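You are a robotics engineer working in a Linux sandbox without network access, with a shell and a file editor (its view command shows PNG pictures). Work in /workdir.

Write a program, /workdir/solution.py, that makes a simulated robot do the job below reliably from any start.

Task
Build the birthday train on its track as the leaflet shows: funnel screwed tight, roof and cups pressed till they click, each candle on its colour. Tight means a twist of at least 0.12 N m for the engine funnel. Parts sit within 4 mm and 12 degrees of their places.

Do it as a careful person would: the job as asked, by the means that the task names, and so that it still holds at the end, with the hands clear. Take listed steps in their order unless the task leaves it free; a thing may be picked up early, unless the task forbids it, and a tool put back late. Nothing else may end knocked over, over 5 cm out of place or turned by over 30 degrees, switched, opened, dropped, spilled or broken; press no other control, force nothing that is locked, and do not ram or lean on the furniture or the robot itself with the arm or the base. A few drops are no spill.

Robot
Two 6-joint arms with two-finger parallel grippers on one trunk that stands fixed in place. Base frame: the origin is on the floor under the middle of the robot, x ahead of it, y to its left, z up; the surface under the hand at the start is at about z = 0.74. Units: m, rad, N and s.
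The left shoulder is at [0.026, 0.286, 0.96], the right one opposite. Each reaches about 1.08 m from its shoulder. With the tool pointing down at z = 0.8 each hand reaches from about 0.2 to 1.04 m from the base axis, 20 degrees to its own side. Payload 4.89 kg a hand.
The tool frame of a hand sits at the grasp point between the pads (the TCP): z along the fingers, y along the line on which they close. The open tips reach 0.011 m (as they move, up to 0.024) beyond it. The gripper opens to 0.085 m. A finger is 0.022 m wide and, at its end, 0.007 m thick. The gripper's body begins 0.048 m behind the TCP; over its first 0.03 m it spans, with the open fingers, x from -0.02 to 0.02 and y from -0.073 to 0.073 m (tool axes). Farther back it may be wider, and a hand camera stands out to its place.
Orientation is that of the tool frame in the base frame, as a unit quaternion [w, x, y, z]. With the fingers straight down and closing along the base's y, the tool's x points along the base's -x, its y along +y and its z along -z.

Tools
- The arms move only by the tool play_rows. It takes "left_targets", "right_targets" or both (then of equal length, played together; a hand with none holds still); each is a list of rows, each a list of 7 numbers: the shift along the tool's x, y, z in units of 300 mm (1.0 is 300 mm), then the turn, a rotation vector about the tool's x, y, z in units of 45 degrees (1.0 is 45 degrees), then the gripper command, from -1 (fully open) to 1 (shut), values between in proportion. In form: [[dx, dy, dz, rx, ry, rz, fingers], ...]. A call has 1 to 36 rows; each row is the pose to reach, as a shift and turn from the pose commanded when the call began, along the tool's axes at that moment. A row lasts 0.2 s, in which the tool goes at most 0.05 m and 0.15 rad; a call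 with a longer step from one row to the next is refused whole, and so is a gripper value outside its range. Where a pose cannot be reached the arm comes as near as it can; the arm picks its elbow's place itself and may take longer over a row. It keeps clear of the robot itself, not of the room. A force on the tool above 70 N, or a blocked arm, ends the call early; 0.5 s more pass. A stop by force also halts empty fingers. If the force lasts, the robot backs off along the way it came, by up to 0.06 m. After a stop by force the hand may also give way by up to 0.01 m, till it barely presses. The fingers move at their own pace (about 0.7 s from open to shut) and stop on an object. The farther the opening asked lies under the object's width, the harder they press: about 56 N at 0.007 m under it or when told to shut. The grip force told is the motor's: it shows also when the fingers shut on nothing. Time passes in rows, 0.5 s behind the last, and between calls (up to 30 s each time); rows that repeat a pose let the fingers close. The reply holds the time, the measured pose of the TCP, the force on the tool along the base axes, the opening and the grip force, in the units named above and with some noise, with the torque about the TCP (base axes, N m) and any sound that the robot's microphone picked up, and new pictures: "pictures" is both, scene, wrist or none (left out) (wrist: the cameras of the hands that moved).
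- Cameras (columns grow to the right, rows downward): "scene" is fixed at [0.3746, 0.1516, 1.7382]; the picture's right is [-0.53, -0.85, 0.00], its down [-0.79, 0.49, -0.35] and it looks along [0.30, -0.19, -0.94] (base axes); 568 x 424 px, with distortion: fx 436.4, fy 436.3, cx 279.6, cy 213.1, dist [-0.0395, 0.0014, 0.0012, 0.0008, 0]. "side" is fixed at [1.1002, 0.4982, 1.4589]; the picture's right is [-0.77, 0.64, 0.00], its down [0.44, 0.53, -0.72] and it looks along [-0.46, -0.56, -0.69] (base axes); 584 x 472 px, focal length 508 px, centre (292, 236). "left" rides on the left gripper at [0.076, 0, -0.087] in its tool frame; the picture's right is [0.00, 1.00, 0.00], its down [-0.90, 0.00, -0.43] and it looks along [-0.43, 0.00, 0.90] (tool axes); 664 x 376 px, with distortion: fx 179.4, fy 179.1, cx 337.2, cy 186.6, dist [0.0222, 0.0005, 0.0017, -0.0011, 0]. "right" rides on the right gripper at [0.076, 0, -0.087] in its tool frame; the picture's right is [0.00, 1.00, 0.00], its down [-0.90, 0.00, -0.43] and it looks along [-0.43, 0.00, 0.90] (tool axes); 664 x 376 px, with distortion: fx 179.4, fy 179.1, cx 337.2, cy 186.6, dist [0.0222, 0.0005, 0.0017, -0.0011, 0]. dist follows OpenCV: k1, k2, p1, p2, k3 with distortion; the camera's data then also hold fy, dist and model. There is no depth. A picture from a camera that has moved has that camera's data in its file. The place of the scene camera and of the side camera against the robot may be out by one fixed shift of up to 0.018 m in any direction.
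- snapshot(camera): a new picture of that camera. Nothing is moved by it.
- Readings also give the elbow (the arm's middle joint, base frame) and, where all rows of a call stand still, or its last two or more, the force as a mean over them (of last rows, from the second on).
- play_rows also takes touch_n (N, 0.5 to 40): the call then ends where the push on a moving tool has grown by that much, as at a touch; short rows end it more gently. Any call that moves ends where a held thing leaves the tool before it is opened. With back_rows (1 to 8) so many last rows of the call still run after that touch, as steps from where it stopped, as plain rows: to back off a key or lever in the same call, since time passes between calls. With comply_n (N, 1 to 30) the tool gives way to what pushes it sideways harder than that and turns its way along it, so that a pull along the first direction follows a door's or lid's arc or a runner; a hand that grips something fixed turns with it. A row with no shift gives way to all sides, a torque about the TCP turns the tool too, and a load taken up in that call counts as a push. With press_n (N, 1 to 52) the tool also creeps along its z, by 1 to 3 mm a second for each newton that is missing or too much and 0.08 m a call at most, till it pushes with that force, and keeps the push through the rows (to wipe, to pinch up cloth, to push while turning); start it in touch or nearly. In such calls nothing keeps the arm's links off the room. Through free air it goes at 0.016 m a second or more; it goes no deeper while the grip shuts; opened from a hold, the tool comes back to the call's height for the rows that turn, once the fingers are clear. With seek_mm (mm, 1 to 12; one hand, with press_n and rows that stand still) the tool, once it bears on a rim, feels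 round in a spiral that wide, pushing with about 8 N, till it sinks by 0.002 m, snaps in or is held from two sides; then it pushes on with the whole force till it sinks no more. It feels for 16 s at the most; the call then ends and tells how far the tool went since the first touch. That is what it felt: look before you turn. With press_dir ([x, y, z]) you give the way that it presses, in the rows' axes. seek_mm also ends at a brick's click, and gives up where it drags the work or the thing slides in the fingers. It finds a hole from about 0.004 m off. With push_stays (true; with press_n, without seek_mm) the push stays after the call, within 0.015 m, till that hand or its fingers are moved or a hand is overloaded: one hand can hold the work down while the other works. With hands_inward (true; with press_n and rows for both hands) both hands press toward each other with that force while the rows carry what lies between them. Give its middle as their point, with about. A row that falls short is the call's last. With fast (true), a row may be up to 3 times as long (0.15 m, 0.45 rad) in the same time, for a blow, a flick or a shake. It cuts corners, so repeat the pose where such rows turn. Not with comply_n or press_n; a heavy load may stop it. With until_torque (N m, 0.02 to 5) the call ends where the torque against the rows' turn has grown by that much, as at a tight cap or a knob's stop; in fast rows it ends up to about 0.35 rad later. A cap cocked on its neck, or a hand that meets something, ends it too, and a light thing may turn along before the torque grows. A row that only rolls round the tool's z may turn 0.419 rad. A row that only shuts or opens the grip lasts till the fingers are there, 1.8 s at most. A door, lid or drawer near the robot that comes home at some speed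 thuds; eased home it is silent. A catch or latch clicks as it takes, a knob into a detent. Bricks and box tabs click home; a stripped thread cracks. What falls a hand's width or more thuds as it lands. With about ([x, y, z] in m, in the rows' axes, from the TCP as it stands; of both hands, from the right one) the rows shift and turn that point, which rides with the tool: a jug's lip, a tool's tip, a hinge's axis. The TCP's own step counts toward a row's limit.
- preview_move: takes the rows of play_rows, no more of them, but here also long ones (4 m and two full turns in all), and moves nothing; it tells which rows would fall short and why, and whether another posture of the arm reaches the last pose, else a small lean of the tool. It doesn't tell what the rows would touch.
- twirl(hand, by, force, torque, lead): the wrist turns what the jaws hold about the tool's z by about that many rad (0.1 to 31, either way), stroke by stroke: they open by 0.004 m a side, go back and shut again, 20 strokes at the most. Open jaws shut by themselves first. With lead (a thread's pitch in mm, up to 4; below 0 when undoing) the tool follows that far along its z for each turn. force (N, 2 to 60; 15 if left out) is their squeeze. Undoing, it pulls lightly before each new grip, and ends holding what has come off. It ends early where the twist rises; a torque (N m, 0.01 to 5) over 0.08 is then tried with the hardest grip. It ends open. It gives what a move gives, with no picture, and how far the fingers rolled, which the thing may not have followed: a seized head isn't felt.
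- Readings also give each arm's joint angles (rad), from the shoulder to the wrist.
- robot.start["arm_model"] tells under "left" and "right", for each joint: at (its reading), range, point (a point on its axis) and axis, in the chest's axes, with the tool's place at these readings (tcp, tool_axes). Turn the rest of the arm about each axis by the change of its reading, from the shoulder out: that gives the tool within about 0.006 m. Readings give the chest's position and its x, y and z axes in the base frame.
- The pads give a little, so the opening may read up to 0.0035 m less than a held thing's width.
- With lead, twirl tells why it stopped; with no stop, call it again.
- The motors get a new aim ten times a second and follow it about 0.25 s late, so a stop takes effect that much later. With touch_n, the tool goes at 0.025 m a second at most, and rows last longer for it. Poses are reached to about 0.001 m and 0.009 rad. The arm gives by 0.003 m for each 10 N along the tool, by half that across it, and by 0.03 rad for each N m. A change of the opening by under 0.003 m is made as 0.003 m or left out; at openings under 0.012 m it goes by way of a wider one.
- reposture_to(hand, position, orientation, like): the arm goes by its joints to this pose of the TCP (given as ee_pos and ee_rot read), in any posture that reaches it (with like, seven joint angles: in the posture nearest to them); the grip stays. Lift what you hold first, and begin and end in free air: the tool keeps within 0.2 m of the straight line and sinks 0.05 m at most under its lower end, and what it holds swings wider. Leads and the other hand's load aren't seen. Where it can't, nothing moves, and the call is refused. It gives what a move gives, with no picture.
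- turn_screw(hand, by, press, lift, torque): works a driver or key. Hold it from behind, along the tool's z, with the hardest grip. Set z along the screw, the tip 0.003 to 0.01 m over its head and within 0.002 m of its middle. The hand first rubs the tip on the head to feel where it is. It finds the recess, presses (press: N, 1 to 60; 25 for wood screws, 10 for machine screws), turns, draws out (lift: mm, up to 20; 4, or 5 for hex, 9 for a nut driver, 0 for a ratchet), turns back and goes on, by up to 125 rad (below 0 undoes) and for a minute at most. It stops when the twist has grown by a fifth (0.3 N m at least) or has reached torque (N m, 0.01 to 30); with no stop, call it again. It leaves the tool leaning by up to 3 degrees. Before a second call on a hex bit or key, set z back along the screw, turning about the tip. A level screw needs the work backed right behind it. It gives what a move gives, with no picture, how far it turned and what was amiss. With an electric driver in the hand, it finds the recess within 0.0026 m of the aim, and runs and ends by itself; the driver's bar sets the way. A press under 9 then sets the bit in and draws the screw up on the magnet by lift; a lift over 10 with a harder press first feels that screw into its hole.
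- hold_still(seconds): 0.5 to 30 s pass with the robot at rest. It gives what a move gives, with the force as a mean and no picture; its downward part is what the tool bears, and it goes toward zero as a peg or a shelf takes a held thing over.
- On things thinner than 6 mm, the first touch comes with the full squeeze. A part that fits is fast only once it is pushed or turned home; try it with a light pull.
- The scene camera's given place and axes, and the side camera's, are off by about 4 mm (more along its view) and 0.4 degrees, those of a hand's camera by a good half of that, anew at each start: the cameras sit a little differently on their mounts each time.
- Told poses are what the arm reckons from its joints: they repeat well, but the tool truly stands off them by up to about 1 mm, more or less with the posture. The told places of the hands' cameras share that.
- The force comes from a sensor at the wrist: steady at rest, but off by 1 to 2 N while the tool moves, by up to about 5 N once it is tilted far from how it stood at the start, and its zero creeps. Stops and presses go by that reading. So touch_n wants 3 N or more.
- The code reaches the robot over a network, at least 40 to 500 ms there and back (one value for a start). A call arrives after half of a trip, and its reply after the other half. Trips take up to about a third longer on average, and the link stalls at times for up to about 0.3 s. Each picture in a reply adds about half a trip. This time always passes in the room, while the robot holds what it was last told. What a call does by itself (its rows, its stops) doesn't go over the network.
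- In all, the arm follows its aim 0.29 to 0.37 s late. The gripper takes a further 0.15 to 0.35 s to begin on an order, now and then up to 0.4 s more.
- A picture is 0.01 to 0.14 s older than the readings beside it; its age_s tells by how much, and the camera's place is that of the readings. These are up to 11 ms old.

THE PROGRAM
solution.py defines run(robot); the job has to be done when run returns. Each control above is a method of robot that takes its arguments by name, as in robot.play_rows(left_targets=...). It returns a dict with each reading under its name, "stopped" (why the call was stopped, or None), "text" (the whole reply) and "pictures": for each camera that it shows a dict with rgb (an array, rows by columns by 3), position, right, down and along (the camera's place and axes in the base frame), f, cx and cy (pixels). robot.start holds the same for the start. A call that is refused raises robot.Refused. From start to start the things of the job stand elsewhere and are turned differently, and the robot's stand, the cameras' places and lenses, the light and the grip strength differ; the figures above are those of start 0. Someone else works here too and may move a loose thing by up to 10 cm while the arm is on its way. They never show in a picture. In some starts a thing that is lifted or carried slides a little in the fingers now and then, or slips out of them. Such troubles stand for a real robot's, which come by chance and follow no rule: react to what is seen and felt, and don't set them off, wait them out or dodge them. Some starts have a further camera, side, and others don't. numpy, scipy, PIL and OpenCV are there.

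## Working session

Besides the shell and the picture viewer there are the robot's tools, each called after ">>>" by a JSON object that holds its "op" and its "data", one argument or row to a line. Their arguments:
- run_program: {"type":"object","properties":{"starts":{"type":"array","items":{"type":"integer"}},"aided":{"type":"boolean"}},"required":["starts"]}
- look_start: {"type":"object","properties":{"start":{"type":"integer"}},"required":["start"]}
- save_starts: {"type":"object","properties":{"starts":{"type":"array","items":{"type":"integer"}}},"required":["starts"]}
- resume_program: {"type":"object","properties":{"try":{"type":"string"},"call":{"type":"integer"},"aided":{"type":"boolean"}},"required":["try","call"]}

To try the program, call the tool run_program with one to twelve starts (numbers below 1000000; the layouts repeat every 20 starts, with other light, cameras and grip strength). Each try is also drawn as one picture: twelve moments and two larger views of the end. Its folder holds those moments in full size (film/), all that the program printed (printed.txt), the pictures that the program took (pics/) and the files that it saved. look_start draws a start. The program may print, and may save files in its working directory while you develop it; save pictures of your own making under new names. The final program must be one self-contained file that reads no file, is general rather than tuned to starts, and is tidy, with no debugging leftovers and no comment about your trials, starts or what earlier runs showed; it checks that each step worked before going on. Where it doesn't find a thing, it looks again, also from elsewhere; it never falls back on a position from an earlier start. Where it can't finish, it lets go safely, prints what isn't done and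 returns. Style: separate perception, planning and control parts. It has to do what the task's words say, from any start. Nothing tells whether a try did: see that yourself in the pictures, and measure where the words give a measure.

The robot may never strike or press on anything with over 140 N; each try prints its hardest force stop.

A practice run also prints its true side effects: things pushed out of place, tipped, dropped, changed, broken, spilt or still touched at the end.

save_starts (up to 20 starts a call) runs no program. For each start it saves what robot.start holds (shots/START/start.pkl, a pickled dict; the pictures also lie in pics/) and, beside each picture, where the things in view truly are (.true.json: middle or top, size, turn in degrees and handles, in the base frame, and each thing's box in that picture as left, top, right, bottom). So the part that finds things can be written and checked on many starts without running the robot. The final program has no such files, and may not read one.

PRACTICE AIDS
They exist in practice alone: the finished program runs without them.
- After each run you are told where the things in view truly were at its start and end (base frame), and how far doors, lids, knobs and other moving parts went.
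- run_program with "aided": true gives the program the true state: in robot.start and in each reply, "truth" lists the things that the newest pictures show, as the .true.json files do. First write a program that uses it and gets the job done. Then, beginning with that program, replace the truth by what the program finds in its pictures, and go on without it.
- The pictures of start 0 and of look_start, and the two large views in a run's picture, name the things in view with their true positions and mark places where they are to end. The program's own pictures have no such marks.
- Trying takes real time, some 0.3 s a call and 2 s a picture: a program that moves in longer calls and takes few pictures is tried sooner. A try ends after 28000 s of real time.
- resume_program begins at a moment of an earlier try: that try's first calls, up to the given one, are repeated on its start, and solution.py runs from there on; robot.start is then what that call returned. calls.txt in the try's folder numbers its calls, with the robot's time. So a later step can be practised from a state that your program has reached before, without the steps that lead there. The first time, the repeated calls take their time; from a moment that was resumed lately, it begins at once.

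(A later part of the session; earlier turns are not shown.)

```bash
cd /workdir && cat src/f_planning.py
```

```text
# =============================================================================
# Planning: reach, routes and grasps
# =============================================================================

FULL_GAP = 0.085
MAX_ROLL = 2.9
MAX_TILT = 62 * DEG
LINK_RADIUS = 0.065
PAD_WIDTH = 0.022
SKEW_PENALTY = 15


class Setback(Exception):
    """Something did not go as it should; the step can be tried again."""


class NoRoom(Setback):
    """A move was not begun, since things are in its way."""


class Arm:
    """The reach of a six-joint arm. A tool pose is also given by position, direction and roll."""

    def __init__(self, model, chest):
        points, axes = apply(chest, model["point"]), np.array(model["axis"]) @ chest[:3, :3].T
        self.base = points[0]
        self.span = sum(np.linalg.norm(np.cross(points[b] - points[a], axes[1])) for a, b in ((1, 3), (3, 4)))
        self.offset = (points[6] - points[0]) @ axes[1]
        self.link = abs((points[6] - points[4]) @ axes[5])
        self.hand_length = abs((apply(chest, model["tcp"]) - points[5]) @ axes[6])

    def wrist(self, position, direction):
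        """The reach that is left, the direction of the wrist's link, and the wrist's two first joints."""
        centre = position - self.hand_length * direction
        x, y, z = centre - self.base
        radial = np.sqrt(max(x * x + y * y - self.offset ** 2, 1e-6))
        pan = np.arctan2(y, x) - np.arctan2(self.offset, radial)
        out, across = np.array([np.cos(pan), np.sin(pan), 0]), np.array([-np.sin(pan), np.cos(pan), 0])
        link = unit((direction @ out) * UP - direction[2] * out)
        joint = centre - self.link * link
        slack = self.span - np.hypot(radial - self.link * link @ out, z - self.link * link[2])
        return slack, link, np.array([joint, joint - self.offset * across])

    def slack_and_roll(self, T):
        slack, link, _ = self.wrist(T[:3, 3], T[:3, 2])
        return slack, np.arctan2(-link @ T[:3, 1], -link @ T[:3, 0])

    def tool_pose(self, position, direction=-UP, roll=0.0):
        """The pose, drawn in toward the shoulder as far as it takes to reach it."""
        position = np.array(position, float)
        for _ in range(4):
            slack, link, _ = self.wrist(position, direction)
            if slack > 3 * MM:
                break
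            position += unit((self.base - position) * (1, 1, 0)) * (6 * MM - slack)
        x = turn(-roll * direction) @ -link
        return pose(position, np.column_stack([x, np.cross(direction, x), direction]))

    def within_reach(self, T):
        return self.tool_pose(T[:3, 3], T[:3, 2], self.slack_and_roll(T)[1])

    def between(self, A, B, step):
        """Poses from A (left out) to B that do not cross the stop of the last joint."""
        rolls = [self.slack_and_roll(T)[1] for T in (A, B)]
        swing = abs(rolls[1] - rolls[0]) + angle_between(A[:3, 2], B[:3, 2])
        count = 1 + int(max(np.linalg.norm(B[:3, 3] - A[:3, 3]), swing / 7) / step)
        poses = []
        for share in np.linspace(0, 1, count + 1)[1:]:
            mix = A + share * (B - A)
            poses.append(self.tool_pose(mix[:3, 3], unit(mix[:3, 2]), rolls[0] + share * (rolls[1] - rolls[0])))
        return poses

    def is_clear(self, T, gap, obstacles, margin, load=None, floor=1.5 * MM):
        """Whether the arm reaches a pose, with hand, wrist and load away from everything."""
        slack, _, joints = self.wrist(T[:3, 3], T[:3, 2])
        if slack < 2 * MM or joints[:, 2].min() < TABLE_Z + 0.1 + LINK_RADIUS:
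            return False
        if any(solid.is_near(apply(inverse(P), joints), LINK_RADIUS) for solid, P in obstacles if solid.radius > 0.15):
            return False
        moving = [(hand_shape(round(gap / MM)), T)] + ([(load.solid, T @ load.local)] if load else [])
        return not any(lowest(solid, P) < TABLE_Z + floor or touches(solid, P, obstacles, margin) for solid, P in moving)

    def route(self, start, goal, gap, obstacles, load=None):
        """The corners of the lowest clear way up, across and down. An empty hand stays above any loose thing."""
        far = np.linalg.norm((goal - start)[:2, 3]) > 0.12
        floor = 0.085 if far and not load else 0.012
        levels = min(start[2, 3], goal[2, 3]) + np.array([0, 0.02, 0.04, 0.06, 0.09, 0.12, 0.16, 0.22, 0.3])
        for margin, back, level in itertools.product((14 * MM, 4 * MM), (0, 0.15), levels):
            A, B = (raised(T, max(level - T[2, 3], 0)) for T in (start, goal))
            corners = [A] + [shifted(T, (-back, 0, 0)) for T in (A, B) if back] + [B]
            across = (T for a, b in zip(corners, corners[1:]) for T in self.between(a, b, 0.02))
            upright = self.between(start, A, 0.02)[:-1] + self.between(B, goal, 0.02)
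            if (all(self.is_clear(T, gap, obstacles, margin, load, floor) for T in across)
                    and all(self.is_clear(T, gap, obstacles, 0, load, 0) for T in upright)):
                return corners + [goal]
        raise NoRoom("there is no clear way for the hand")


class Grasp:
    """The tool's pose in a part's frame.

    A skew grasp gets a part out of a tight spot; the pads then turn it into the `settled` grasp.
    """

    def __init__(self, solid, grip, tool, penalty):
        self.solid, self.grip, self.tool, self.penalty = solid, grip, tool, penalty
        self.width, self.settled = grip.width * MM, self

    def skewed(self, yaw, lean):
        spin = (yaw * UP + lean * np.cross(self.tool[:3, 1], UP)) * DEG
        tool = nudged(self.tool, np.r_[0, 0, 0, spin], np.array(self.grip.point) * MM)
        grasp = Grasp(self.solid, self.grip, tool, self.penalty + SKEW_PENALTY + abs(yaw) / 4 + lean ** 2 / 25)
        angle = np.linalg.norm(spin)
        grasp.width, grasp.settled = self.width / np.cos(angle) + PAD_WIDTH * np.tan(angle), self
        return grasp

    @property
    def pivot(self):
        """The middle of the pads' contact, in the tool frame."""
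        return apply(inverse(self.tool), np.array(self.grip.point) * MM)

    def is_sound(self):
        """Whether nothing else of the part stands in the way of the closing fingers."""
        return not touches(hand_shape(round(self.width / MM) + 3), self.tool, [(self.solid, np.eye(4))], 0.1 * MM)


@functools.lru_cache(None)
def grasps_of(kind):
    """Each grip from all sides: with the pads' middle, with a corner as it may take near the table, or skew."""
    grasps = []
    skews = list(itertools.product((0,) if kind.turns == ROUND else (0, -16, 16, -32, 32), (0, -10, 10, -18, 18)))[1:]
    for grip, angle, side in itertools.product(kind.grips, np.arange(0, 360, 10) * DEG, (1, -1)):
        k = "xyz".index(grip.axis)
        y = side * np.eye(3)[k]
        z = turn(y * angle) @ np.eye(3)[(k + 1) % 3]
        axes = np.column_stack([np.cross(y, z), y, z])
        for aside, depth, penalty in (-8.5, min(grip.depth, 2), 4), (8.5, min(grip.depth, 2), 4), (0, grip.depth, 0):
            position = (grip.point + axes @ (aside, 0, depth)) * MM - tip_of(grip.width * MM) * z
            grasps.append(Grasp(kind.solid, grip, pose(position, axes), grip.penalty + penalty))
        if grip.penalty < 2:
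            grasps += [grasps[-1].skewed(*skew) for skew in skews]
    return sorted(grasps, key=lambda grasp: grasp.penalty)


def backed(tool, height):
    """A tool pose drawn up by some height, in the plane of its pads."""
    up = UP - tool[:3, 1] * tool[2, 1]
    return shifted(tool, height * up / up[2])


def clear_height(solid, T, obstacles):
    """How far a part has to rise to be free of what it sits in."""
    return next((h for h in np.arange(2, 100, 2) * MM if not touches(solid, raised(T, h), obstacles, 0.1 * MM)), 0.1)


@dataclass
class Hold:
    """One way to hold a part where it is or will be: `part` is its pose, turned within its symmetry."""
    cost: float
    part: np.ndarray
    tool: np.ndarray
    lift: float
    opening: float = 0.0


class Station:
    """A pose of a part, and the ways in which the hands can hold it there; to be turned, only along its axis."""

    def __init__(self, part, T, obstacles, plays, turned=False):
        self.part, self.obstacles, self.plays, self.turned = part, obstacles, plays, turned
        self.poses = T @ np.array(part.kind.symmetries)
        self.options, self.checked = {}, {}

    def lift(self):
        return clear_height(self.part.solid, self.poses[0], self.obstacles) + 14 * MM

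    def holds(self, hand, grasp):
        """The holds within reach, cheapest first."""
        key = hand, grasp
        if key not in self.options:
            holds = []
            tools = self.poses @ grasp.tool
            tilts = np.arccos(np.clip(-tools[:, 2, 2], -1, 1))
            steep = (tilts < MAX_TILT) & (np.abs(tools[:, 2, 1]) < 0.7)
            steep &= not self.turned or np.abs(grasp.tool[:2, 2:]).max() < 1 * MM
            for T, tool, tilt in zip(self.poses[steep], tools[steep], tilts[steep]):
                slack, roll = hand.arm.slack_and_roll(raised(tool, self.lift))
                if slack > 4 * MM and abs(roll) < MAX_ROLL:
                    cost = (tilt / (20 * DEG)) ** 2 + 2 * max(-tool[2, 0], 0) + 0.05 * roll ** 2
                    cost += 20 * max(0.04 - slack, 0) - slack - 0.5 * hand.is_above(tool) + 20 * tool[2, 1] ** 2
                    holds.append(Hold(cost, T, tool, self.lift))
            self.options[key] = sorted(holds, key=lambda hold: hold.cost)
        return self.options[key]

    def least_cost(self, hand, grasp):
        """A lower bound, as far as is known yet, of what holding with a grasp costs."""
        hold = self.checked.get((hand, grasp), next(iter(self.holds(hand, grasp)), None))
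        return hold.cost if hold else np.inf

    def clear_hold(self, hand, grasp):
        """The cheapest hold with room for the open fingers, or None."""
        key = hand, grasp
        if key not in self.checked:
            tries = [(hold.cost + penalty, hold, grasp.width + 2 * play, margin)
                     for hold in self.holds(hand, grasp) for play, margin, penalty in self.plays]
            self.checked[key] = next((Hold(cost, hold.part, hold.tool, hold.lift, gap)
                                      for cost, hold, gap, margin in sorted(tries, key=lambda t: t[0])
                                      if self.has_room(hand.arm, hold, grasp.width, gap, margin)), None)
        return self.checked[key]

    def has_room(self, arm, hold, width, gap, margin):
        way = [(backed(hold.tool, h), g) for h, g in ((0, gap), (0, width), (0.02, gap), (self.lift, gap))]
        return (gap <= FULL_GAP and all(arm.is_clear(T, g, self.obstacles, margin) for T, g in way)
                and not any(touches(hand_shape(round(gap / MM)), backed(hold.tool, h), [(self.part.solid, hold.part)], MM)
                            for h in (0, 0.01, 0.02)))


@dataclass
class Step:
    """A part goes to a `seat` on a base or the table; a vehicle's eye goes over the pin of the one `ahead`.

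    A part that stops less than `play` above its seat has not caught on a rim.
    """
    part: Thing
    base: Thing
    seat: np.ndarray
    play: float = 7 * MM
    finish: str = "rest"
    ahead: Thing = None
    seated: bool = False
    done: bool = False

    @property
    def references(self):
        return [thing for thing in (self.base, self.ahead) if thing]

    def goal(self):
        seat = self.seat.copy()
        if self.ahead:
            pin = apply(inverse(self.base.pose) @ self.ahead.pose, (self.ahead.kind.coupling, 0, 0))
            coupled = pin[0] + self.part.kind.coupling
            seat[:2, 3] = np.clip(seat[0, 3], coupled - 0.25 * MM, coupled + 0.25 * MM), 0.6 * pin[1]
        return self.base.pose @ seat if self.base else seat


def at(*point_mm):
    return pose(np.array(point_mm) * MM)


def steps_of(world, wagon_colours, figure_colours):
    """The steps of the leaflet, in its order."""
    track, chassis = world.track, world.chassis
    wagons = [world.wagons[colour] for colour in wagon_colours]
    steps = [Step(chassis, track, at(62, 0, 11), 2 * MM),
             Step(world.cab, chassis, at(32, 0, 22), 5 * MM, "slide"),
             Step(world.boiler, chassis, at(-22, 0, 22), 5 * MM, "slide"),
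             Step(world.funnel, chassis, at(-22, 0, 52.3), 4.5 * MM, "screw"),
             Step(world.roof, chassis, at(32, 0, 62), 3.5 * MM, "click")]
    steps += [Step(wagon, track, at(164 + 80 * k, 0, 11), 2 * MM, ahead=ahead)
              for k, (wagon, ahead) in enumerate(zip(wagons, [chassis] + wagons))]
    steps += [Step(cup, wagon, at(0, 0, 17.2), 4 * MM, "click") for cup, wagon in zip(world.cups, wagons)]
    steps += [Step(world.candles[colour], cup, at(0, 0, 3)) for colour, cup in zip(wagon_colours, world.cups)]
    figures = [Step(world.figures[colour], track, at(*slot), 9 * MM) for colour, slot in zip(figure_colours, TRACK_SLOTS)]
    return steps + figures[::-1]


@dataclass
class Transfer:
    """One hand takes a part and carries out a step with it."""
    cost: float
    step: Step
    hand: object
    grasp: Grasp
    pick: Hold
    place: Hold


class Planner:
    """Chooses hand and grasp, with a stopover where no one grasp serves at both ends."""

    # The play of the open fingers, the margin to other things, and what such a tight fit costs.
    TAKING = (9 * MM, 6 * MM, 0.0), (5 * MM, 3 * MM, 0.7), (3 * MM, 1 * MM, 2.5)
    LEAVING = (4 * MM, 1.2 * MM, 0.0), (2.5 * MM, 0.8 * MM, 1.0)

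    def __init__(self, world, hands):
        self.world, self.hands = world, hands

    def station(self, step, plays):
        return Station(step.part, step.goal(), self.world.solids(step.part), plays, step.finish == "screw")

    def direct(self, source, target, step, limit, skew):
        """The cheapest transfer from one station to another with a single grasp, if it costs under a limit."""
        best = None
        for penalty, grasps in itertools.groupby(grasps_of(step.part.kind), lambda grasp: grasp.penalty):
            if penalty - 1 > limit or (penalty > SKEW_PENALTY and not skew):
                break
            pairs = [(source.least_cost(hand, grasp) + target.least_cost(hand, grasp.settled) + penalty, hand, grasp)
                     for grasp in grasps for hand in self.hands if source.least_cost(hand, grasp) < limit]
            for bound, hand, grasp in sorted(pairs, key=lambda pair: pair[0]):
                pick = bound < limit and grasp.is_sound and source.clear_hold(hand, grasp)
                place = pick and target.clear_hold(hand, grasp.settled)
                if place and pick.cost + place.cost + penalty < limit:
                    limit = pick.cost + place.cost + penalty
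                    best = Transfer(limit, step, hand, grasp.settled, pick, place)
        return best

    def pressing(self, part):
        """A hand, and the pose in which its shut fingertips touch the top of a part."""
        top, others = apply(part.pose, (0, 0, part.solid.high[2])), self.world.solids(part)
        for tilt, hand in itertools.product((0, 10, 20), sorted(self.hands, key=lambda h: np.linalg.norm(h.pose[:3, 3] - top))):
            direction = -UP + np.tan(tilt * DEG) * unit((top - hand.arm.base) * (1, 1, 0))
            for roll in (hand.arm.slack_and_roll(hand.pose)[1], 0, 0.8, -0.8, 1.6, -1.6):
                T = hand.arm.tool_pose(top - tip_of(0) * unit(direction), unit(direction), roll)
                if (np.linalg.norm(apply(T, (0, 0, tip_of(0))) - top) < 1 * MM
                        and all(hand.arm.is_clear(raised(T, h), 0, others, 1 * MM) for h in (0, 15 * MM))):
                    return hand, T
        raise Setback(f"the {part.name} cannot be pressed")

    def free_spot(self, part, near):
        """A roomy place on the table near a point."""
        spots = np.array(list(itertools.product(np.arange(0.4, 0.8, 0.02), np.arange(-0.4, 0.41, 0.02), [TABLE_Z + 0.01])))
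        room = np.min([solid.distance(apply(inverse(T), spots)) for solid, T in self.world.solids(part)], axis=0)
        rank = np.linalg.norm(spots[:, :2] - near, axis=1) + 8 * np.maximum(part.solid.radius + 0.045 - room, 0)
        return spots[rank.argmin()]

    def stopovers(self, part):
        """Steps that only put a part down, the upright ones first, each with what that costs."""
        world, kind = self.world, part.kind
        if part in world.figures.values():
            seats = [(world.track, at(*slot)) for slot in TRACK_SLOTS]
            seats += [(rack, at(*hole)) for rack, (contents, holes) in world.racks.items()
                      if part in contents and rack.known for hole in holes]
            for base, seat in seats:
                step = Step(part, base, seat, 9 * MM)
                if all(np.linalg.norm((f.pose - step.goal())[:3, 3]) > 0.02 for f in world.figures.values() if f.known):
                    yield 2 if base is world.track else 8, step
        spots = {tuple(self.free_spot(part, (0.58, y))) for y in (0, np.clip(part.middle[1], -0.2, 0.2))}
        for rest in sorted(kind.rests, key=lambda rest: -rest[2, 2]):
            height = highest(part.solid, rest)
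            if rest[2, 2] > part.pose[2, 2] - 0.5 and height < 0.075:
                for spot in sorted(spots):
                    for T in list(poses_at(kind, rest, spot))[::2]:
                        yield 10 if height > 0.069 else 3, Step(part, None, T)

    def plan(self, step):
        """The first transfer of the cheapest chain that carries out a step."""
        part = step.part
        target = self.station(step, self.LEAVING)
        stopovers = functools.cache(lambda: [(*pair, self.station(pair[1], self.TAKING)) for pair in self.stopovers(part)])

        def chain(source, least_upright, limit):
            skew = source is start
            best = self.direct(source, target, step, limit, skew and part.kind.grips[0].width * MM < THIN)
            limit = best.cost if best else limit
            for extra, stopover, station in stopovers() if limit > 6 else ():
                upright = stopover.seat[2, 2]
                first = upright > least_upright and self.direct(source, station, stopover, limit - extra, skew)
                rest = first and chain(station, upright + 0.1, limit - extra - first.cost)
                if rest:
                    first.cost = limit = first.cost + extra + rest.cost
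                    best = first
            return best

        start = Station(part, part.pose, self.world.solids(part), self.TAKING)
        for most in (SKEW_PENALTY, 3 * SKEW_PENALTY, np.inf):
            transfer = chain(start, -2, most)
            if transfer:
                return transfer
        raise Setback(f"no grasp brings the {part.name} to its place")
```

```bash
cd /workdir && cat src/g_control.py
```

```text
# =============================================================================
# Control: one hand
# =============================================================================

CLEAR_Z = TABLE_Z + 0.14


def tool_of(reading, side):
    w, x, y, z = reading[f"{side}_ee_rot"]
    return pose(reading[f"{side}_ee_pos"], Rotation.from_quat([x, y, z, w]).as_matrix())


def camera_of(picture):
    u, _, vt = np.linalg.svd(np.column_stack([picture["right"], picture["down"], picture["along"]]))
    return pose(picture["position"], u @ vt)


class Link:
    """The connection to the robot, its newest readings, and whether a click was heard."""

    def __init__(self, robot):
        self.robot, self.reading, self.clicked = robot, robot.start, False

    def call(self, name, **arguments):
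        try:
            self.reading = getattr(self.robot, name)(**arguments)
        except self.robot.Refused as refusal:
            raise Setback(f"the robot refused {name}: {refusal}") from refusal
        self.clicked |= bool(re.search("heard.*(snap|click)", self.reading["text"]))
        return self.reading


class Hand:
    """One arm with its gripper and camera."""
    known = True

    def __init__(self, link, side):
        start = link.reading
        self.link, self.side = link, side
        self.arm = Arm(start["arm_model"][side], pose(start["chest position"], np.array(start["chest axes"]).T))
        self.mount = inverse(self.pose) @ camera_of(start["pictures"][side])
        self.told_mount = self.mount[:3, :3]
        self.home = self.arm.tool_pose((0.42, np.copysign(0.52, self.arm.base[1]), TABLE_Z + 0.33))
        self.asked_gap, self.load = FULL_GAP, None

    @property
    def pose(self):
        return tool_of(self.link.reading, self.side)

    @property
    def gap(self):
        return self.link.reading[f"{self.side}_finger_gap"]

    @property
    def force(self):
        return np.array(self.link.reading[f"{self.side}_force"])

    @property
    def spread(self):
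        """The widest that the fingers are or are about to be."""
        return max(self.gap, self.asked_gap)

    @property
    def shape(self):
        return hand_shape(round(self.spread / MM))

    @property
    def is_gripping(self):
        return self.gap > self.asked_gap + 2 * MM

    def over(self, part, tool, room=0.02):
        """The tool pose over `tool` at which the fingertips are clear of a part."""
        return self.arm.within_reach(backed(tool, highest(part.solid, part.pose) + room - lowest(self.shape, tool)))

    def is_above(self, T):
        return abs(T[2, 1]) < 0.8 and is_within(self.pose, backed(T, self.pose[2, 3] - T[2, 3]), 0.025, 12 * DEG)

    def play(self, poses, **options):
        """Go through tool poses in one call; tells why it stopped early, if it did."""
        steps = inverse(self.pose) @ np.array(poses)
        fingers = float(np.clip(1 - 2 * self.asked_gap / FULL_GAP, -1, 1))
        rows = [[*(T[:3, 3] / 0.3).tolist(), *(rotvec_of(T) / (45 * DEG)).tolist(), fingers] for T in steps]
        stopped = self.link.call("play_rows", **{f"{self.side}_targets": rows}, **options)["stopped"]
        if self.load and not self.is_gripping:
            raise Setback(f"the {self.load.name} slipped out of the fingers")
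        return stopped

    def follow(self, corners, look=False):
        """Go from corner to corner through free air; may end with a picture, which it returns."""
        fast = self.load is None
        rows, last = [], self.pose
        for corner in corners:
            across = np.linalg.norm((corner - last)[:2, 3]) > 0.03 or not is_within(last, corner, np.inf, 0.3)
            limits = (0.09, 0.3) if fast and across else (0.045, 0.135)
            if not is_within(last, corner, 0.2 * MM, 0.1 * DEG):
                rows += thinned([last] + self.arm.between(last, corner, 6 * MM), *limits)
                rows += rows[-1:]
                last = corner
        rows += [rows[-1] if rows else last] * (look or not rows)
        while rows:
            count = next((k for k, T in enumerate(rows) if k == 36 or not is_within(self.pose, T, np.inf, 2.6)), len(rows))
            chunk, rows = rows[:count], rows[count:]
            stopped = self.play(chunk, fast=fast, pictures="wrist" if look and not rows else "none")
            if stopped:
                raise Setback(f"the {self.side} hand was stopped: {stopped}")
        return self.view() if look else None

    def rise(self):
        self.follow([self.arm.within_reach(raised(self.pose, max(CLEAR_Z + 5 * MM - self.pose[2, 3], 0)))])

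    def move(self, goal):
        """A short move, corrected until the hand stands at the goal."""
        for _ in range(2):
            if not is_within(self.pose, goal, 0.4 * MM, 0.3 * DEG):
                self.follow([goal])

    def feel(self, goal, step, force):
        """Move straight until the goal or a touch; tells whether something was touched."""
        rows = line(self.pose, goal, step)
        return any(self.play(rows[k:k + 36], touch_n=force) for k in range(0, len(rows), 36))

    def press(self, force, direction=-UP, **options):
        """Push with a force for a moment."""
        self.play([self.pose] * 5, press_n=force, press_dir=(unit(direction) @ self.pose[:3, :3]).tolist(), **options)

    def twirl(self, angle, lead, torque):
        """Turn a part on its thread; tells how far the fingers rolled, and whether the torque was reached."""
        text = self.link.call("twirl", hand=self.side, by=angle, force=20, torque=torque, lead=lead)["text"]
        self.asked_gap = self.gap
        rolled = re.search(r"fingers rolled: (-?[\d.]+)", text)
        return float(rolled[1]) if rolled else 0.0, "torque asked" in text

    def set_gap(self, gap):
        if abs(gap - self.asked_gap) > 0.5 * MM:
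            self.asked_gap = gap
            self.play([self.pose])

    def view(self):
        picture = self.link.reading["pictures"][self.side]
        tool = pose(self.pose[:3, 3], camera_of(picture)[:3, :3] @ self.told_mount.T)
        view = View(picture, tool @ self.mount, [(finger_shapes(round(self.gap / MM)), tool)])
        if self.load:
            view.blockers.append((self.load.solid, self.load.pose))
        return view

    def facing(self, target, direction, roll, distance, angle=10 * DEG):
        """The tool pose from which the camera sees a point, `angle` off the tool's axis toward the fingers."""
        T = self.arm.tool_pose(target - 0.1 * direction, direction, roll)
        sight = self.mount[:3, 3] + distance * np.array([-np.sin(angle), 0, np.cos(angle)])
        return self.arm.tool_pose(target - T[:3, :3] @ sight, direction, self.arm.slack_and_roll(T)[1])


def is_within(A, B, distance, angle):
    return np.linalg.norm((A - B)[:3, 3]) <= distance and (A[:3, :3] * B[:3, :3]).sum() >= 1 + 2 * np.cos(angle)


def thinned(path, distance, angle):
    """The fewest poses of a dense path (its start left out) whose steps keep within limits."""
    kept = [path[0]]
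    for T, following in zip(path[1:], path[2:]):
        if not is_within(kept[-1], following, distance, angle):
            kept.append(T)
    return kept[1:] + path[-1:]


def line(A, B, step):
    """Poses from A (left out) straight to B."""
    shift, spin = (B - A)[:3, 3], rotvec_of(inverse(A) @ B)
    count = 1 + int(max(np.linalg.norm(shift) / step, np.linalg.norm(spin) / 0.13))
    return [pose(A[:3, 3] + s * shift, A[:3, :3] @ turn(s * spin)) for s in np.linspace(0, 1, count + 1)[1:]]
```

```bash
cd /workdir && cat src/h_job.py
```

```text
# =============================================================================
# Control: both hands
# =============================================================================

ALL_ROUND = (0, 0), (25 * DEG, -2.3), (30 * DEG, -0.9), (30 * DEG, 0.9), (25 * DEG, 2.3)


class Crew:
    """The two hands, moved so that they keep clear of the things and of each other."""

    def __init__(self, link, world):
        self.world = world
        self.hands = [Hand(link, side) for side in ("left", "right")]

    def obstacles(self, hand):
        return self.world.solids(hand.load) + [(h.shape, h.pose) for h in self.hands if h is not hand]

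    def is_clear(self, hand, T, margin=15 * MM):
        return hand.arm.is_clear(T, hand.spread, self.obstacles(hand), margin, hand.load, margin)

    def nearest_hand(self, point):
        return max(self.hands, key=lambda hand: hand.arm.wrist(point, -UP)[0])

    def go(self, hand, goal, look=False):
        return hand.follow(hand.arm.route(hand.pose, goal, hand.spread, self.obstacles(hand), hand.load), look)

    def park(self, *but):
        for hand in self.hands:
            if hand not in but and not is_within(hand.pose, hand.home, 0.02, 0.3):
                self.go(hand, hand.home)

    def bring(self, hand, T, look=False):
        """Move one hand to a pose, with the other one out of its way."""
        self.park(hand)
        return self.go(hand, T, look)

    def look_at(self, target, hand=None, tilt=0.0, roll=0.0, distance=0.17):
        """A picture of a point, from as near as there is room; the tool tilts away from its camera."""
        hand = hand or self.nearest_hand(target)
        self.park(hand)
        if not hand.load:
            hand.asked_gap = FULL_GAP
        direction = hand.arm.tool_pose(target, -UP, roll)[:3, :3] @ (-np.sin(tilt), 0, np.cos(tilt))
        for extra, back in sorted(itertools.product(np.arange(0, 0.3, 0.02), np.arange(0, 0.2, 0.04)), key=sum):
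            T = hand.facing(target - (back, 0, 0), direction, roll, distance + extra)
            if self.is_clear(hand, T, 30 * MM):
                return self.go(hand, T, look=True)
        raise NoRoom("there is no room to look")

    def look_round(self, target, distance):
        """Pictures of a point from above and from all sides where there is room."""
        views = []
        for tilt, roll in ALL_ROUND:
            with contextlib.suppress(NoRoom):
                views.append(self.look_at(target, None, tilt, roll, distance))
        return views

    def look_from_high(self, hand, x, y, tilt=0.0, roll=0.0):
        hand.asked_gap = FULL_GAP
        T = hand.arm.tool_pose((x, y, TABLE_Z + 0.31), turn([0, -tilt * DEG, 0]) @ -UP, roll)
        return self.bring(hand, T, look=True)

    def two_views(self, hand, hover, variant=0, shift=(0, 0, 0)):
        """Pictures from beside a hover pose and from the pose itself, where the hand then stays."""
        self.park(hand)
        offsets = np.roll([(-50, 45, 0), (-50, -45, 0), (-70, 0, 0), (0, 60, 0), (0, -60, 0), (50, 0, 0)], -variant, 0)
        asides = (raised(shifted(hover, hover[:3, :3] @ offset * (MM, MM, 0) + shift), height)
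                  for height in (0.015, 0.04, 0.07, 0.1) for offset in offsets)
        aside = itertools.islice((T for T in asides if self.is_clear(hand, T)), 1)
        return [self.go(hand, T, look=True) for T in [*aside, hover]]


# =============================================================================
# Control: looking round
# =============================================================================

SURVEY = {"left": [(0.5, 0.22, 0), (0.82, 0.3, 0), (0.72, -0.05, 20)], "right": [(0.5, -0.27, 0), (0.82, -0.35, 0)]}
CALIBRATION = (0, -2.3, 0.17), (30 * DEG, -1.1, 0.15), (0, 0, 0.26), (30 * DEG, 1.1, 0.15), (0, 2.3, 0.17)


class Scout:
    """Takes the pictures from which the world is learnt."""

    def __init__(self, crew, world):
        self.crew, self.world = crew, world

    def survey(self):
        """Find all things, and calibrate the cameras."""
        crew, world = self.crew, self.world
        views = {hand: [crew.look_from_high(hand, *place) for place in SURVEY[hand.side]] for hand in crew.hands}
        world.find_missing(sum(views.values(), []))
        log("survey", world)
        sweep = self.sweep()
        while world.missing() and (view := next(sweep, None)):
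            world.find_missing([view])
            log("search", world, None, view)
        if not (world.track.known and world.leaflet.known):
            raise Setback("the track or the leaflet cannot be found")
        for hand in crew.hands[::-1]:
            error = self.calibrate(hand)
            for view in views[hand]:
                view.camera = view.camera @ error
        for thing in world.things:
            if thing.known and thing is not world.leaflet:
                world.measure([thing], sum(views.values(), []), ROUGHLY)

    def calibrate(self, hand):
        """Correct how the camera sits on the hand, from pictures all round a vehicle; returns the correction."""
        vehicles = [t for t in [self.world.chassis, *self.world.wagons.values()] if t.known]
        vehicles.sort(key=lambda t: np.linalg.norm(t.middle[:2] - (0.55, 0.3 * hand.arm.base[1])))
        for vehicle in vehicles:
            views = [self.crew.look_at(vehicle.middle, hand, *way) for way in CALIBRATION]
            error = self.world.camera_error(vehicle, views)
            log("calibrate", hand, vehicle, views, error)
            if error is not None:
                hand.mount = hand.mount @ error
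                return error
            self.world.refresh(views[-1])
        raise Setback(f"the {hand.side} camera cannot be calibrated")

    def read_leaflet(self):
        target = apply(self.world.leaflet.pose, on_leaflet([(260, 50)])[0] * MM)
        for distance in (0.22, 0.17, 0.27):
            view = self.crew.look_at(target, tilt=35 * DEG, distance=distance)
            orders = self.world.read_leaflet(view)
            log("leaflet", view, orders, self.world)
            if orders:
                return orders
        raise Setback("the leaflet cannot be read")

    def sweep(self):
        """Pictures from all over the table, taken as they are asked for."""
        for roll, x, y in itertools.product((0, 2.4), (0.86, 0.68, 0.48), (-0.42, -0.15, 0.12, 0.38)):
            yield self.crew.look_from_high(self.crew.nearest_hand(np.array([x, y, 1.0])), x, y, 0, roll)

    def search(self, part, near):
        """Look for a lost part, first round a point, then all over the table."""
        crew, world = self.crew, self.world
        distance = 0.15 + part.solid.radius
        if near is not None:
            near = np.array([*near[:2], TABLE_Z + 0.02])
            views = crew.look_round(near, distance)
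            for spot in world.sightings(part, views, near, 0.2):
                close = views if np.linalg.norm(spot - near) < 0.04 else crew.look_round(spot, distance)
                if world.find_in_rack(part, close) or world.find_anyhow(part, close, spot):
                    return
        for spot in world.sightings(part, list(self.sweep()), np.mean(TABLE_AREA, 0), 0.65):
            close = crew.look_round(spot, distance)
            if world.find_in_rack(part, close) or world.find_anyhow(part, close, spot):
                return
        raise Setback(f"the {part.name} is not to be seen")

    def look_at_seat(self, step):
        """Look whether a part is at its seat, and how it sits there."""
        part = step.part
        part.put(step.goal(), step.base)
        views = [self.crew.look_at(part.middle, roll=roll) for roll in (-0.8, 0.8)]
        step.seated = self.world.sits(part, views) and step.finish != "screw"
        if not step.seated and not self.world.measure_loose(part, views):
            part.forget()

    def find_again(self, step):
        """Look for the part of a step that went wrong, first where it was last."""
        part = step.part
        part.forget()
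        step.seated = False
        near = part.last_seen
        if near is not None and np.linalg.norm((near - step.goal()[:3, 3])[:2]) < 0.04:
            self.look_at_seat(step)
        if not part.known:
            self.search(part, near)

    def inspect(self, steps):
        """Look along the finished train; returns the steps whose parts are not in their places."""
        world = self.world
        spots = apply(world.track.pose, np.array([(x, 20, 50) for x in (60, 220, 370)]) * MM)
        views = [self.crew.look_at(spot, distance=0.2) for spot in spots]
        log("inspect", world, steps, views)
        loose = [step for step in steps if not step.part.firm]
        for step in loose:
            step.part.put(step.base.pose @ step.seat, step.base)
        doubtful = [step for step in loose if not world.sits(step.part, views)]
        for step in doubtful:
            self.look_at_seat(step)
        return [step for step in doubtful if not step.seated]


# =============================================================================
# Control: the job
# =============================================================================

ATTEMPTS, MOST_TRANSFERS = 8, 6
FUNNEL_TWIST, FUNNEL_PITCH, FUNNEL_LEAST_TURN = 0.2, 1.0, 10.0


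def persist(action, remedy):
    """Do something; after a setback, apply the remedy and try again."""
    for attempt in range(ATTEMPTS):
        try:
            if attempt:
                remedy()
            return action()
        except Setback as setback:
            print(f"Setback: {setback}")
            log("setback")
    raise Setback("too many setbacks")


class Builder:
    """Carries out the steps of the leaflet."""

    def __init__(self, robot):
        self.link, self.world = Link(robot), World()
        self.crew = Crew(self.link, self.world)
        self.scout = Scout(self.crew, self.world)
        self.planner = Planner(self.world, self.crew.hands)
        self.steps, self.taken_from = [], None

    def build(self):
        self.steps = persist(self.prepare, self.let_go)
        self.work_through()
        for step in persist(lambda: self.scout.inspect(self.steps), self.let_go):
            step.done = False
        self.work_through()

    def prepare(self):
        self.scout.survey()
        return steps_of(self.world, *self.scout.read_leaflet())

    def work_through(self):
        for step in self.steps:
            log("begin", self)
            if not step.done:
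                persist(functools.partial(self.carry_out, step), functools.partial(self.recover, step))

    def carry_out(self, step):
        part = step.part
        for _ in range(MOST_TRANSFERS):
            if not part.known:
                self.scout.find_again(step)
            if not step.seated:
                transfer = self.approach(step)
                self.take(transfer)
                self.deliver(transfer)
        if not step.seated:
            raise Setback(f"the {part.name} gets no nearer to its place")
        if step.finish == "click" and not self.link.clicked:
            self.press_home(part)
        part.firm, step.done = step.finish != "rest", True

    def recover(self, step):
        self.let_go()
        if not step.part.firm:
            self.scout.find_again(step)

    def let_go(self):
        """Lift the hands clear, and put back what they still hold."""
        for hand in self.crew.hands:
            if hand.load and hand.is_gripping:
                hand.rise()
                T = self.taken_from @ inverse(hand.load.local)
                self.crew.bring(hand, raised(T, 0.035))
                hand.feel(raised(T, -8 * MM), 2.5 * MM, 4)
            if hand.load:
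                hand.load.put(hand.load.pose)
                hand.load = None
            if hand.pose[2, 3] < CLEAR_Z:
                hand.set_gap(min(max(hand.gap + 8 * MM, hand.asked_gap), FULL_GAP))
                hand.rise()

    def withdraw(self):
        persist(self.let_go, lambda: None)
        persist(self.crew.park, self.let_go)

    def approach(self, step):
        """Hover over the part and measure it from close by; returns the transfer to make from there."""
        part, world = step.part, self.world
        if any(thing.base is part for thing in world.things):
            raise Setback(f"the {part.name} cannot be moved with parts on it")
        transfer = self.planner.plan(step)
        for variant in range(4):
            hand, spot = transfer.hand, part.middle
            hand.asked_gap = transfer.pick.opening
            views = self.crew.two_views(hand, hand.over(part, transfer.pick.tool), variant)
            world.refresh(views[-1])
            seen = world.measure_loose(part, views)
            log("pick", part, views, seen, world)
            if not seen and np.linalg.norm(part.middle - spot) < 5 * MM:
                raise Setback(f"the {part.name} is not where it was")
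            transfer = self.planner.plan(step)
            if seen and transfer.hand is hand and hand.is_above(transfer.pick.tool):
                return transfer
        raise Setback(f"the {part.name} cannot be approached")

    def take(self, transfer):
        hand, hold, part = transfer.hand, transfer.pick, transfer.step.part
        hand.asked_gap = hold.opening
        hand.follow([hand.over(part, hold.tool, 8 * MM)])
        if hand.feel(hold.tool, 5 * MM, 6):
            raise Setback(f"the fingers met something on the way to the {part.name}")
        hand.set_gap(max(transfer.grasp.width - 9 * MM, 0))
        log("grip", hand, transfer)
        held = hold.tool @ inverse(transfer.grasp.tool)
        widest = transfer.grasp.width if is_within(held, hold.part, np.inf, 1 * DEG) else hold.opening - 6 * MM
        if not transfer.grasp.width - 2.5 * MM < hand.gap < widest + 2.5 * MM:
            raise Setback(f"the {part.name} is not between the fingers")
        across = hand.pose[:3, 1]
        part.put(shifted(held, across * (across @ (hand.pose - hold.tool)[:3, 3])), hand)
        hand.load, self.taken_from = part, hold.part
        hand.follow([raised(hand.pose, hold.lift)])
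        self.link.clicked = False

    def deliver(self, transfer):
        """Put the held part in its place, let go, and check that it sits."""
        step, hand = transfer.step, transfer.hand
        part, turned = step.part, inverse(step.goal()) @ transfer.place.part

        def seated():
            return step.goal() @ turned @ inverse(part.local)

        for attempt in range(3):
            if self.aim(transfer, raised(seated(), transfer.place.lift), attempt):
                hand.move(raised(seated(), transfer.place.lift - 9 * MM))
                if self.insert(hand, step, seated(), 3 + 2 * attempt) and (step.finish != "screw" or self.screw(hand)):
                    break
                hand.follow([raised(seated(), transfer.place.lift)])
            else:
                self.world.refresh(self.crew.look_at(step.goal()[:3, 3], hand, distance=0.27))
        else:
            raise Setback(f"the {part.name} does not go in")
        hand.load = None
        part.put(step.goal() @ turned, step.base)
        step.seated = part.firm = step.finish == "screw" or (step.finish == "click" and self.link.clicked)
        hand.set_gap(max(transfer.place.opening, hand.gap + 4 * MM))
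        view = hand.follow([hand.over(part, hand.pose)], look=True)
        step.seated = part.firm or self.world.sits(part, [view])
        if not step.base and (not step.seated or transfer.pick.part[2, 2] < 0.98):
            part.forget()
        elif not step.seated:
            raise Setback(f"the {part.name} does not sit in its place")

    def aim(self, transfer, hover, variant):
        """Hover over the seat, and measure it and the part in the fingers; tells whether the seat was seen."""
        step, hand, world = transfer.step, transfer.hand, self.world
        if not step.base:
            world.measure_held(step.part, self.crew.bring(hand, hover, look=True), transfer.grasp)
            return True
        views = self.crew.two_views(hand, hover, variant, -0.05 * step.goal()[:3, 0] * bool(step.ahead))
        if not world.measure_held(step.part, views[-1], transfer.grasp):
            raise Setback(f"the {step.part.name} does not sit well in the fingers")
        seen = world.measure(step.references, views, ON_TABLE, step.goal()[:3, 3])
        log("target", step, views, seen, world)
        return seen

    def insert(self, hand, step, seated, seek_mm):
        """Lower the part until it sits, feeling for the hole if it catches; tells whether it sits."""
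        def height():
            return hand.pose[2, 3] - seated[2, 3]

        remedies = [{}, {"seek_mm": seek_mm}] if step.base and not step.part.kind.coupling else []
        sure = 3 * MM if remedies and step.finish == "rest" else step.play
        while True:
            before = height()
            hand.feel(raised(seated, -step.play), 2.5 * MM, 5)
            log("felt", hand, seated)
            stuck = height() > before - 1.5 * MM
            if height() < sure or (stuck and not remedies):
                return height() < step.play
            if stuck:
                hand.press(8, **remedies.pop(0))
                log("sought", hand, seated)

    def press_home(self, part):
        """Press on a part with shut fingers, ever harder, until it clicks."""
        hand, touch = self.planner.pressing(part)
        hand.set_gap(0)
        self.crew.bring(hand, raised(touch, 8 * MM))
        hand.move(raised(touch, 8 * MM))
        hand.feel(raised(touch, -3 * MM), 2.5 * MM, 4)
        log("felt", hand, touch)
        direction = -UP
        for force in (12, 20, 28, 36, 44, 52):
            if not self.link.clicked:
                hand.press(force, direction)
                log("pressed", hand, touch)
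                direction = direction + 0.5 * hand.force * (1, 1, 0) / force
        hand.follow([raised(touch, 15 * MM)])
        if not self.link.clicked:
            raise Setback(f"the {part.name} does not click")

    def screw(self, hand):
        """Screw the held part on; tells whether it came tight. If it jams early or never grips, it is undone."""
        total = 0.0
        for _ in range(3):
            rolled, tight = hand.twirl(28, FUNNEL_PITCH, FUNNEL_TWIST)
            log("twirled", hand, hand.pose)
            total += rolled
            if tight:
                break
        if tight and total > FUNNEL_LEAST_TURN:
            return True
        hand.twirl(-25, -FUNNEL_PITCH, 2 * FUNNEL_TWIST)
        hand.set_gap(hand.load.kind.grips[0].width * MM - 9 * MM)
        return False


def run(robot):
    builder = Builder(robot)
    for stage in (builder.build, builder.withdraw):
        try:
            stage()
        except Setback as setback:
            print(f"Giving up: {setback}")
    undone = [step.part.name for step in builder.steps if not step.done] if builder.steps else ["the whole train"]
    print(f"Not done: {', '.join(undone)}" if undone else "Done: the train is built")
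```

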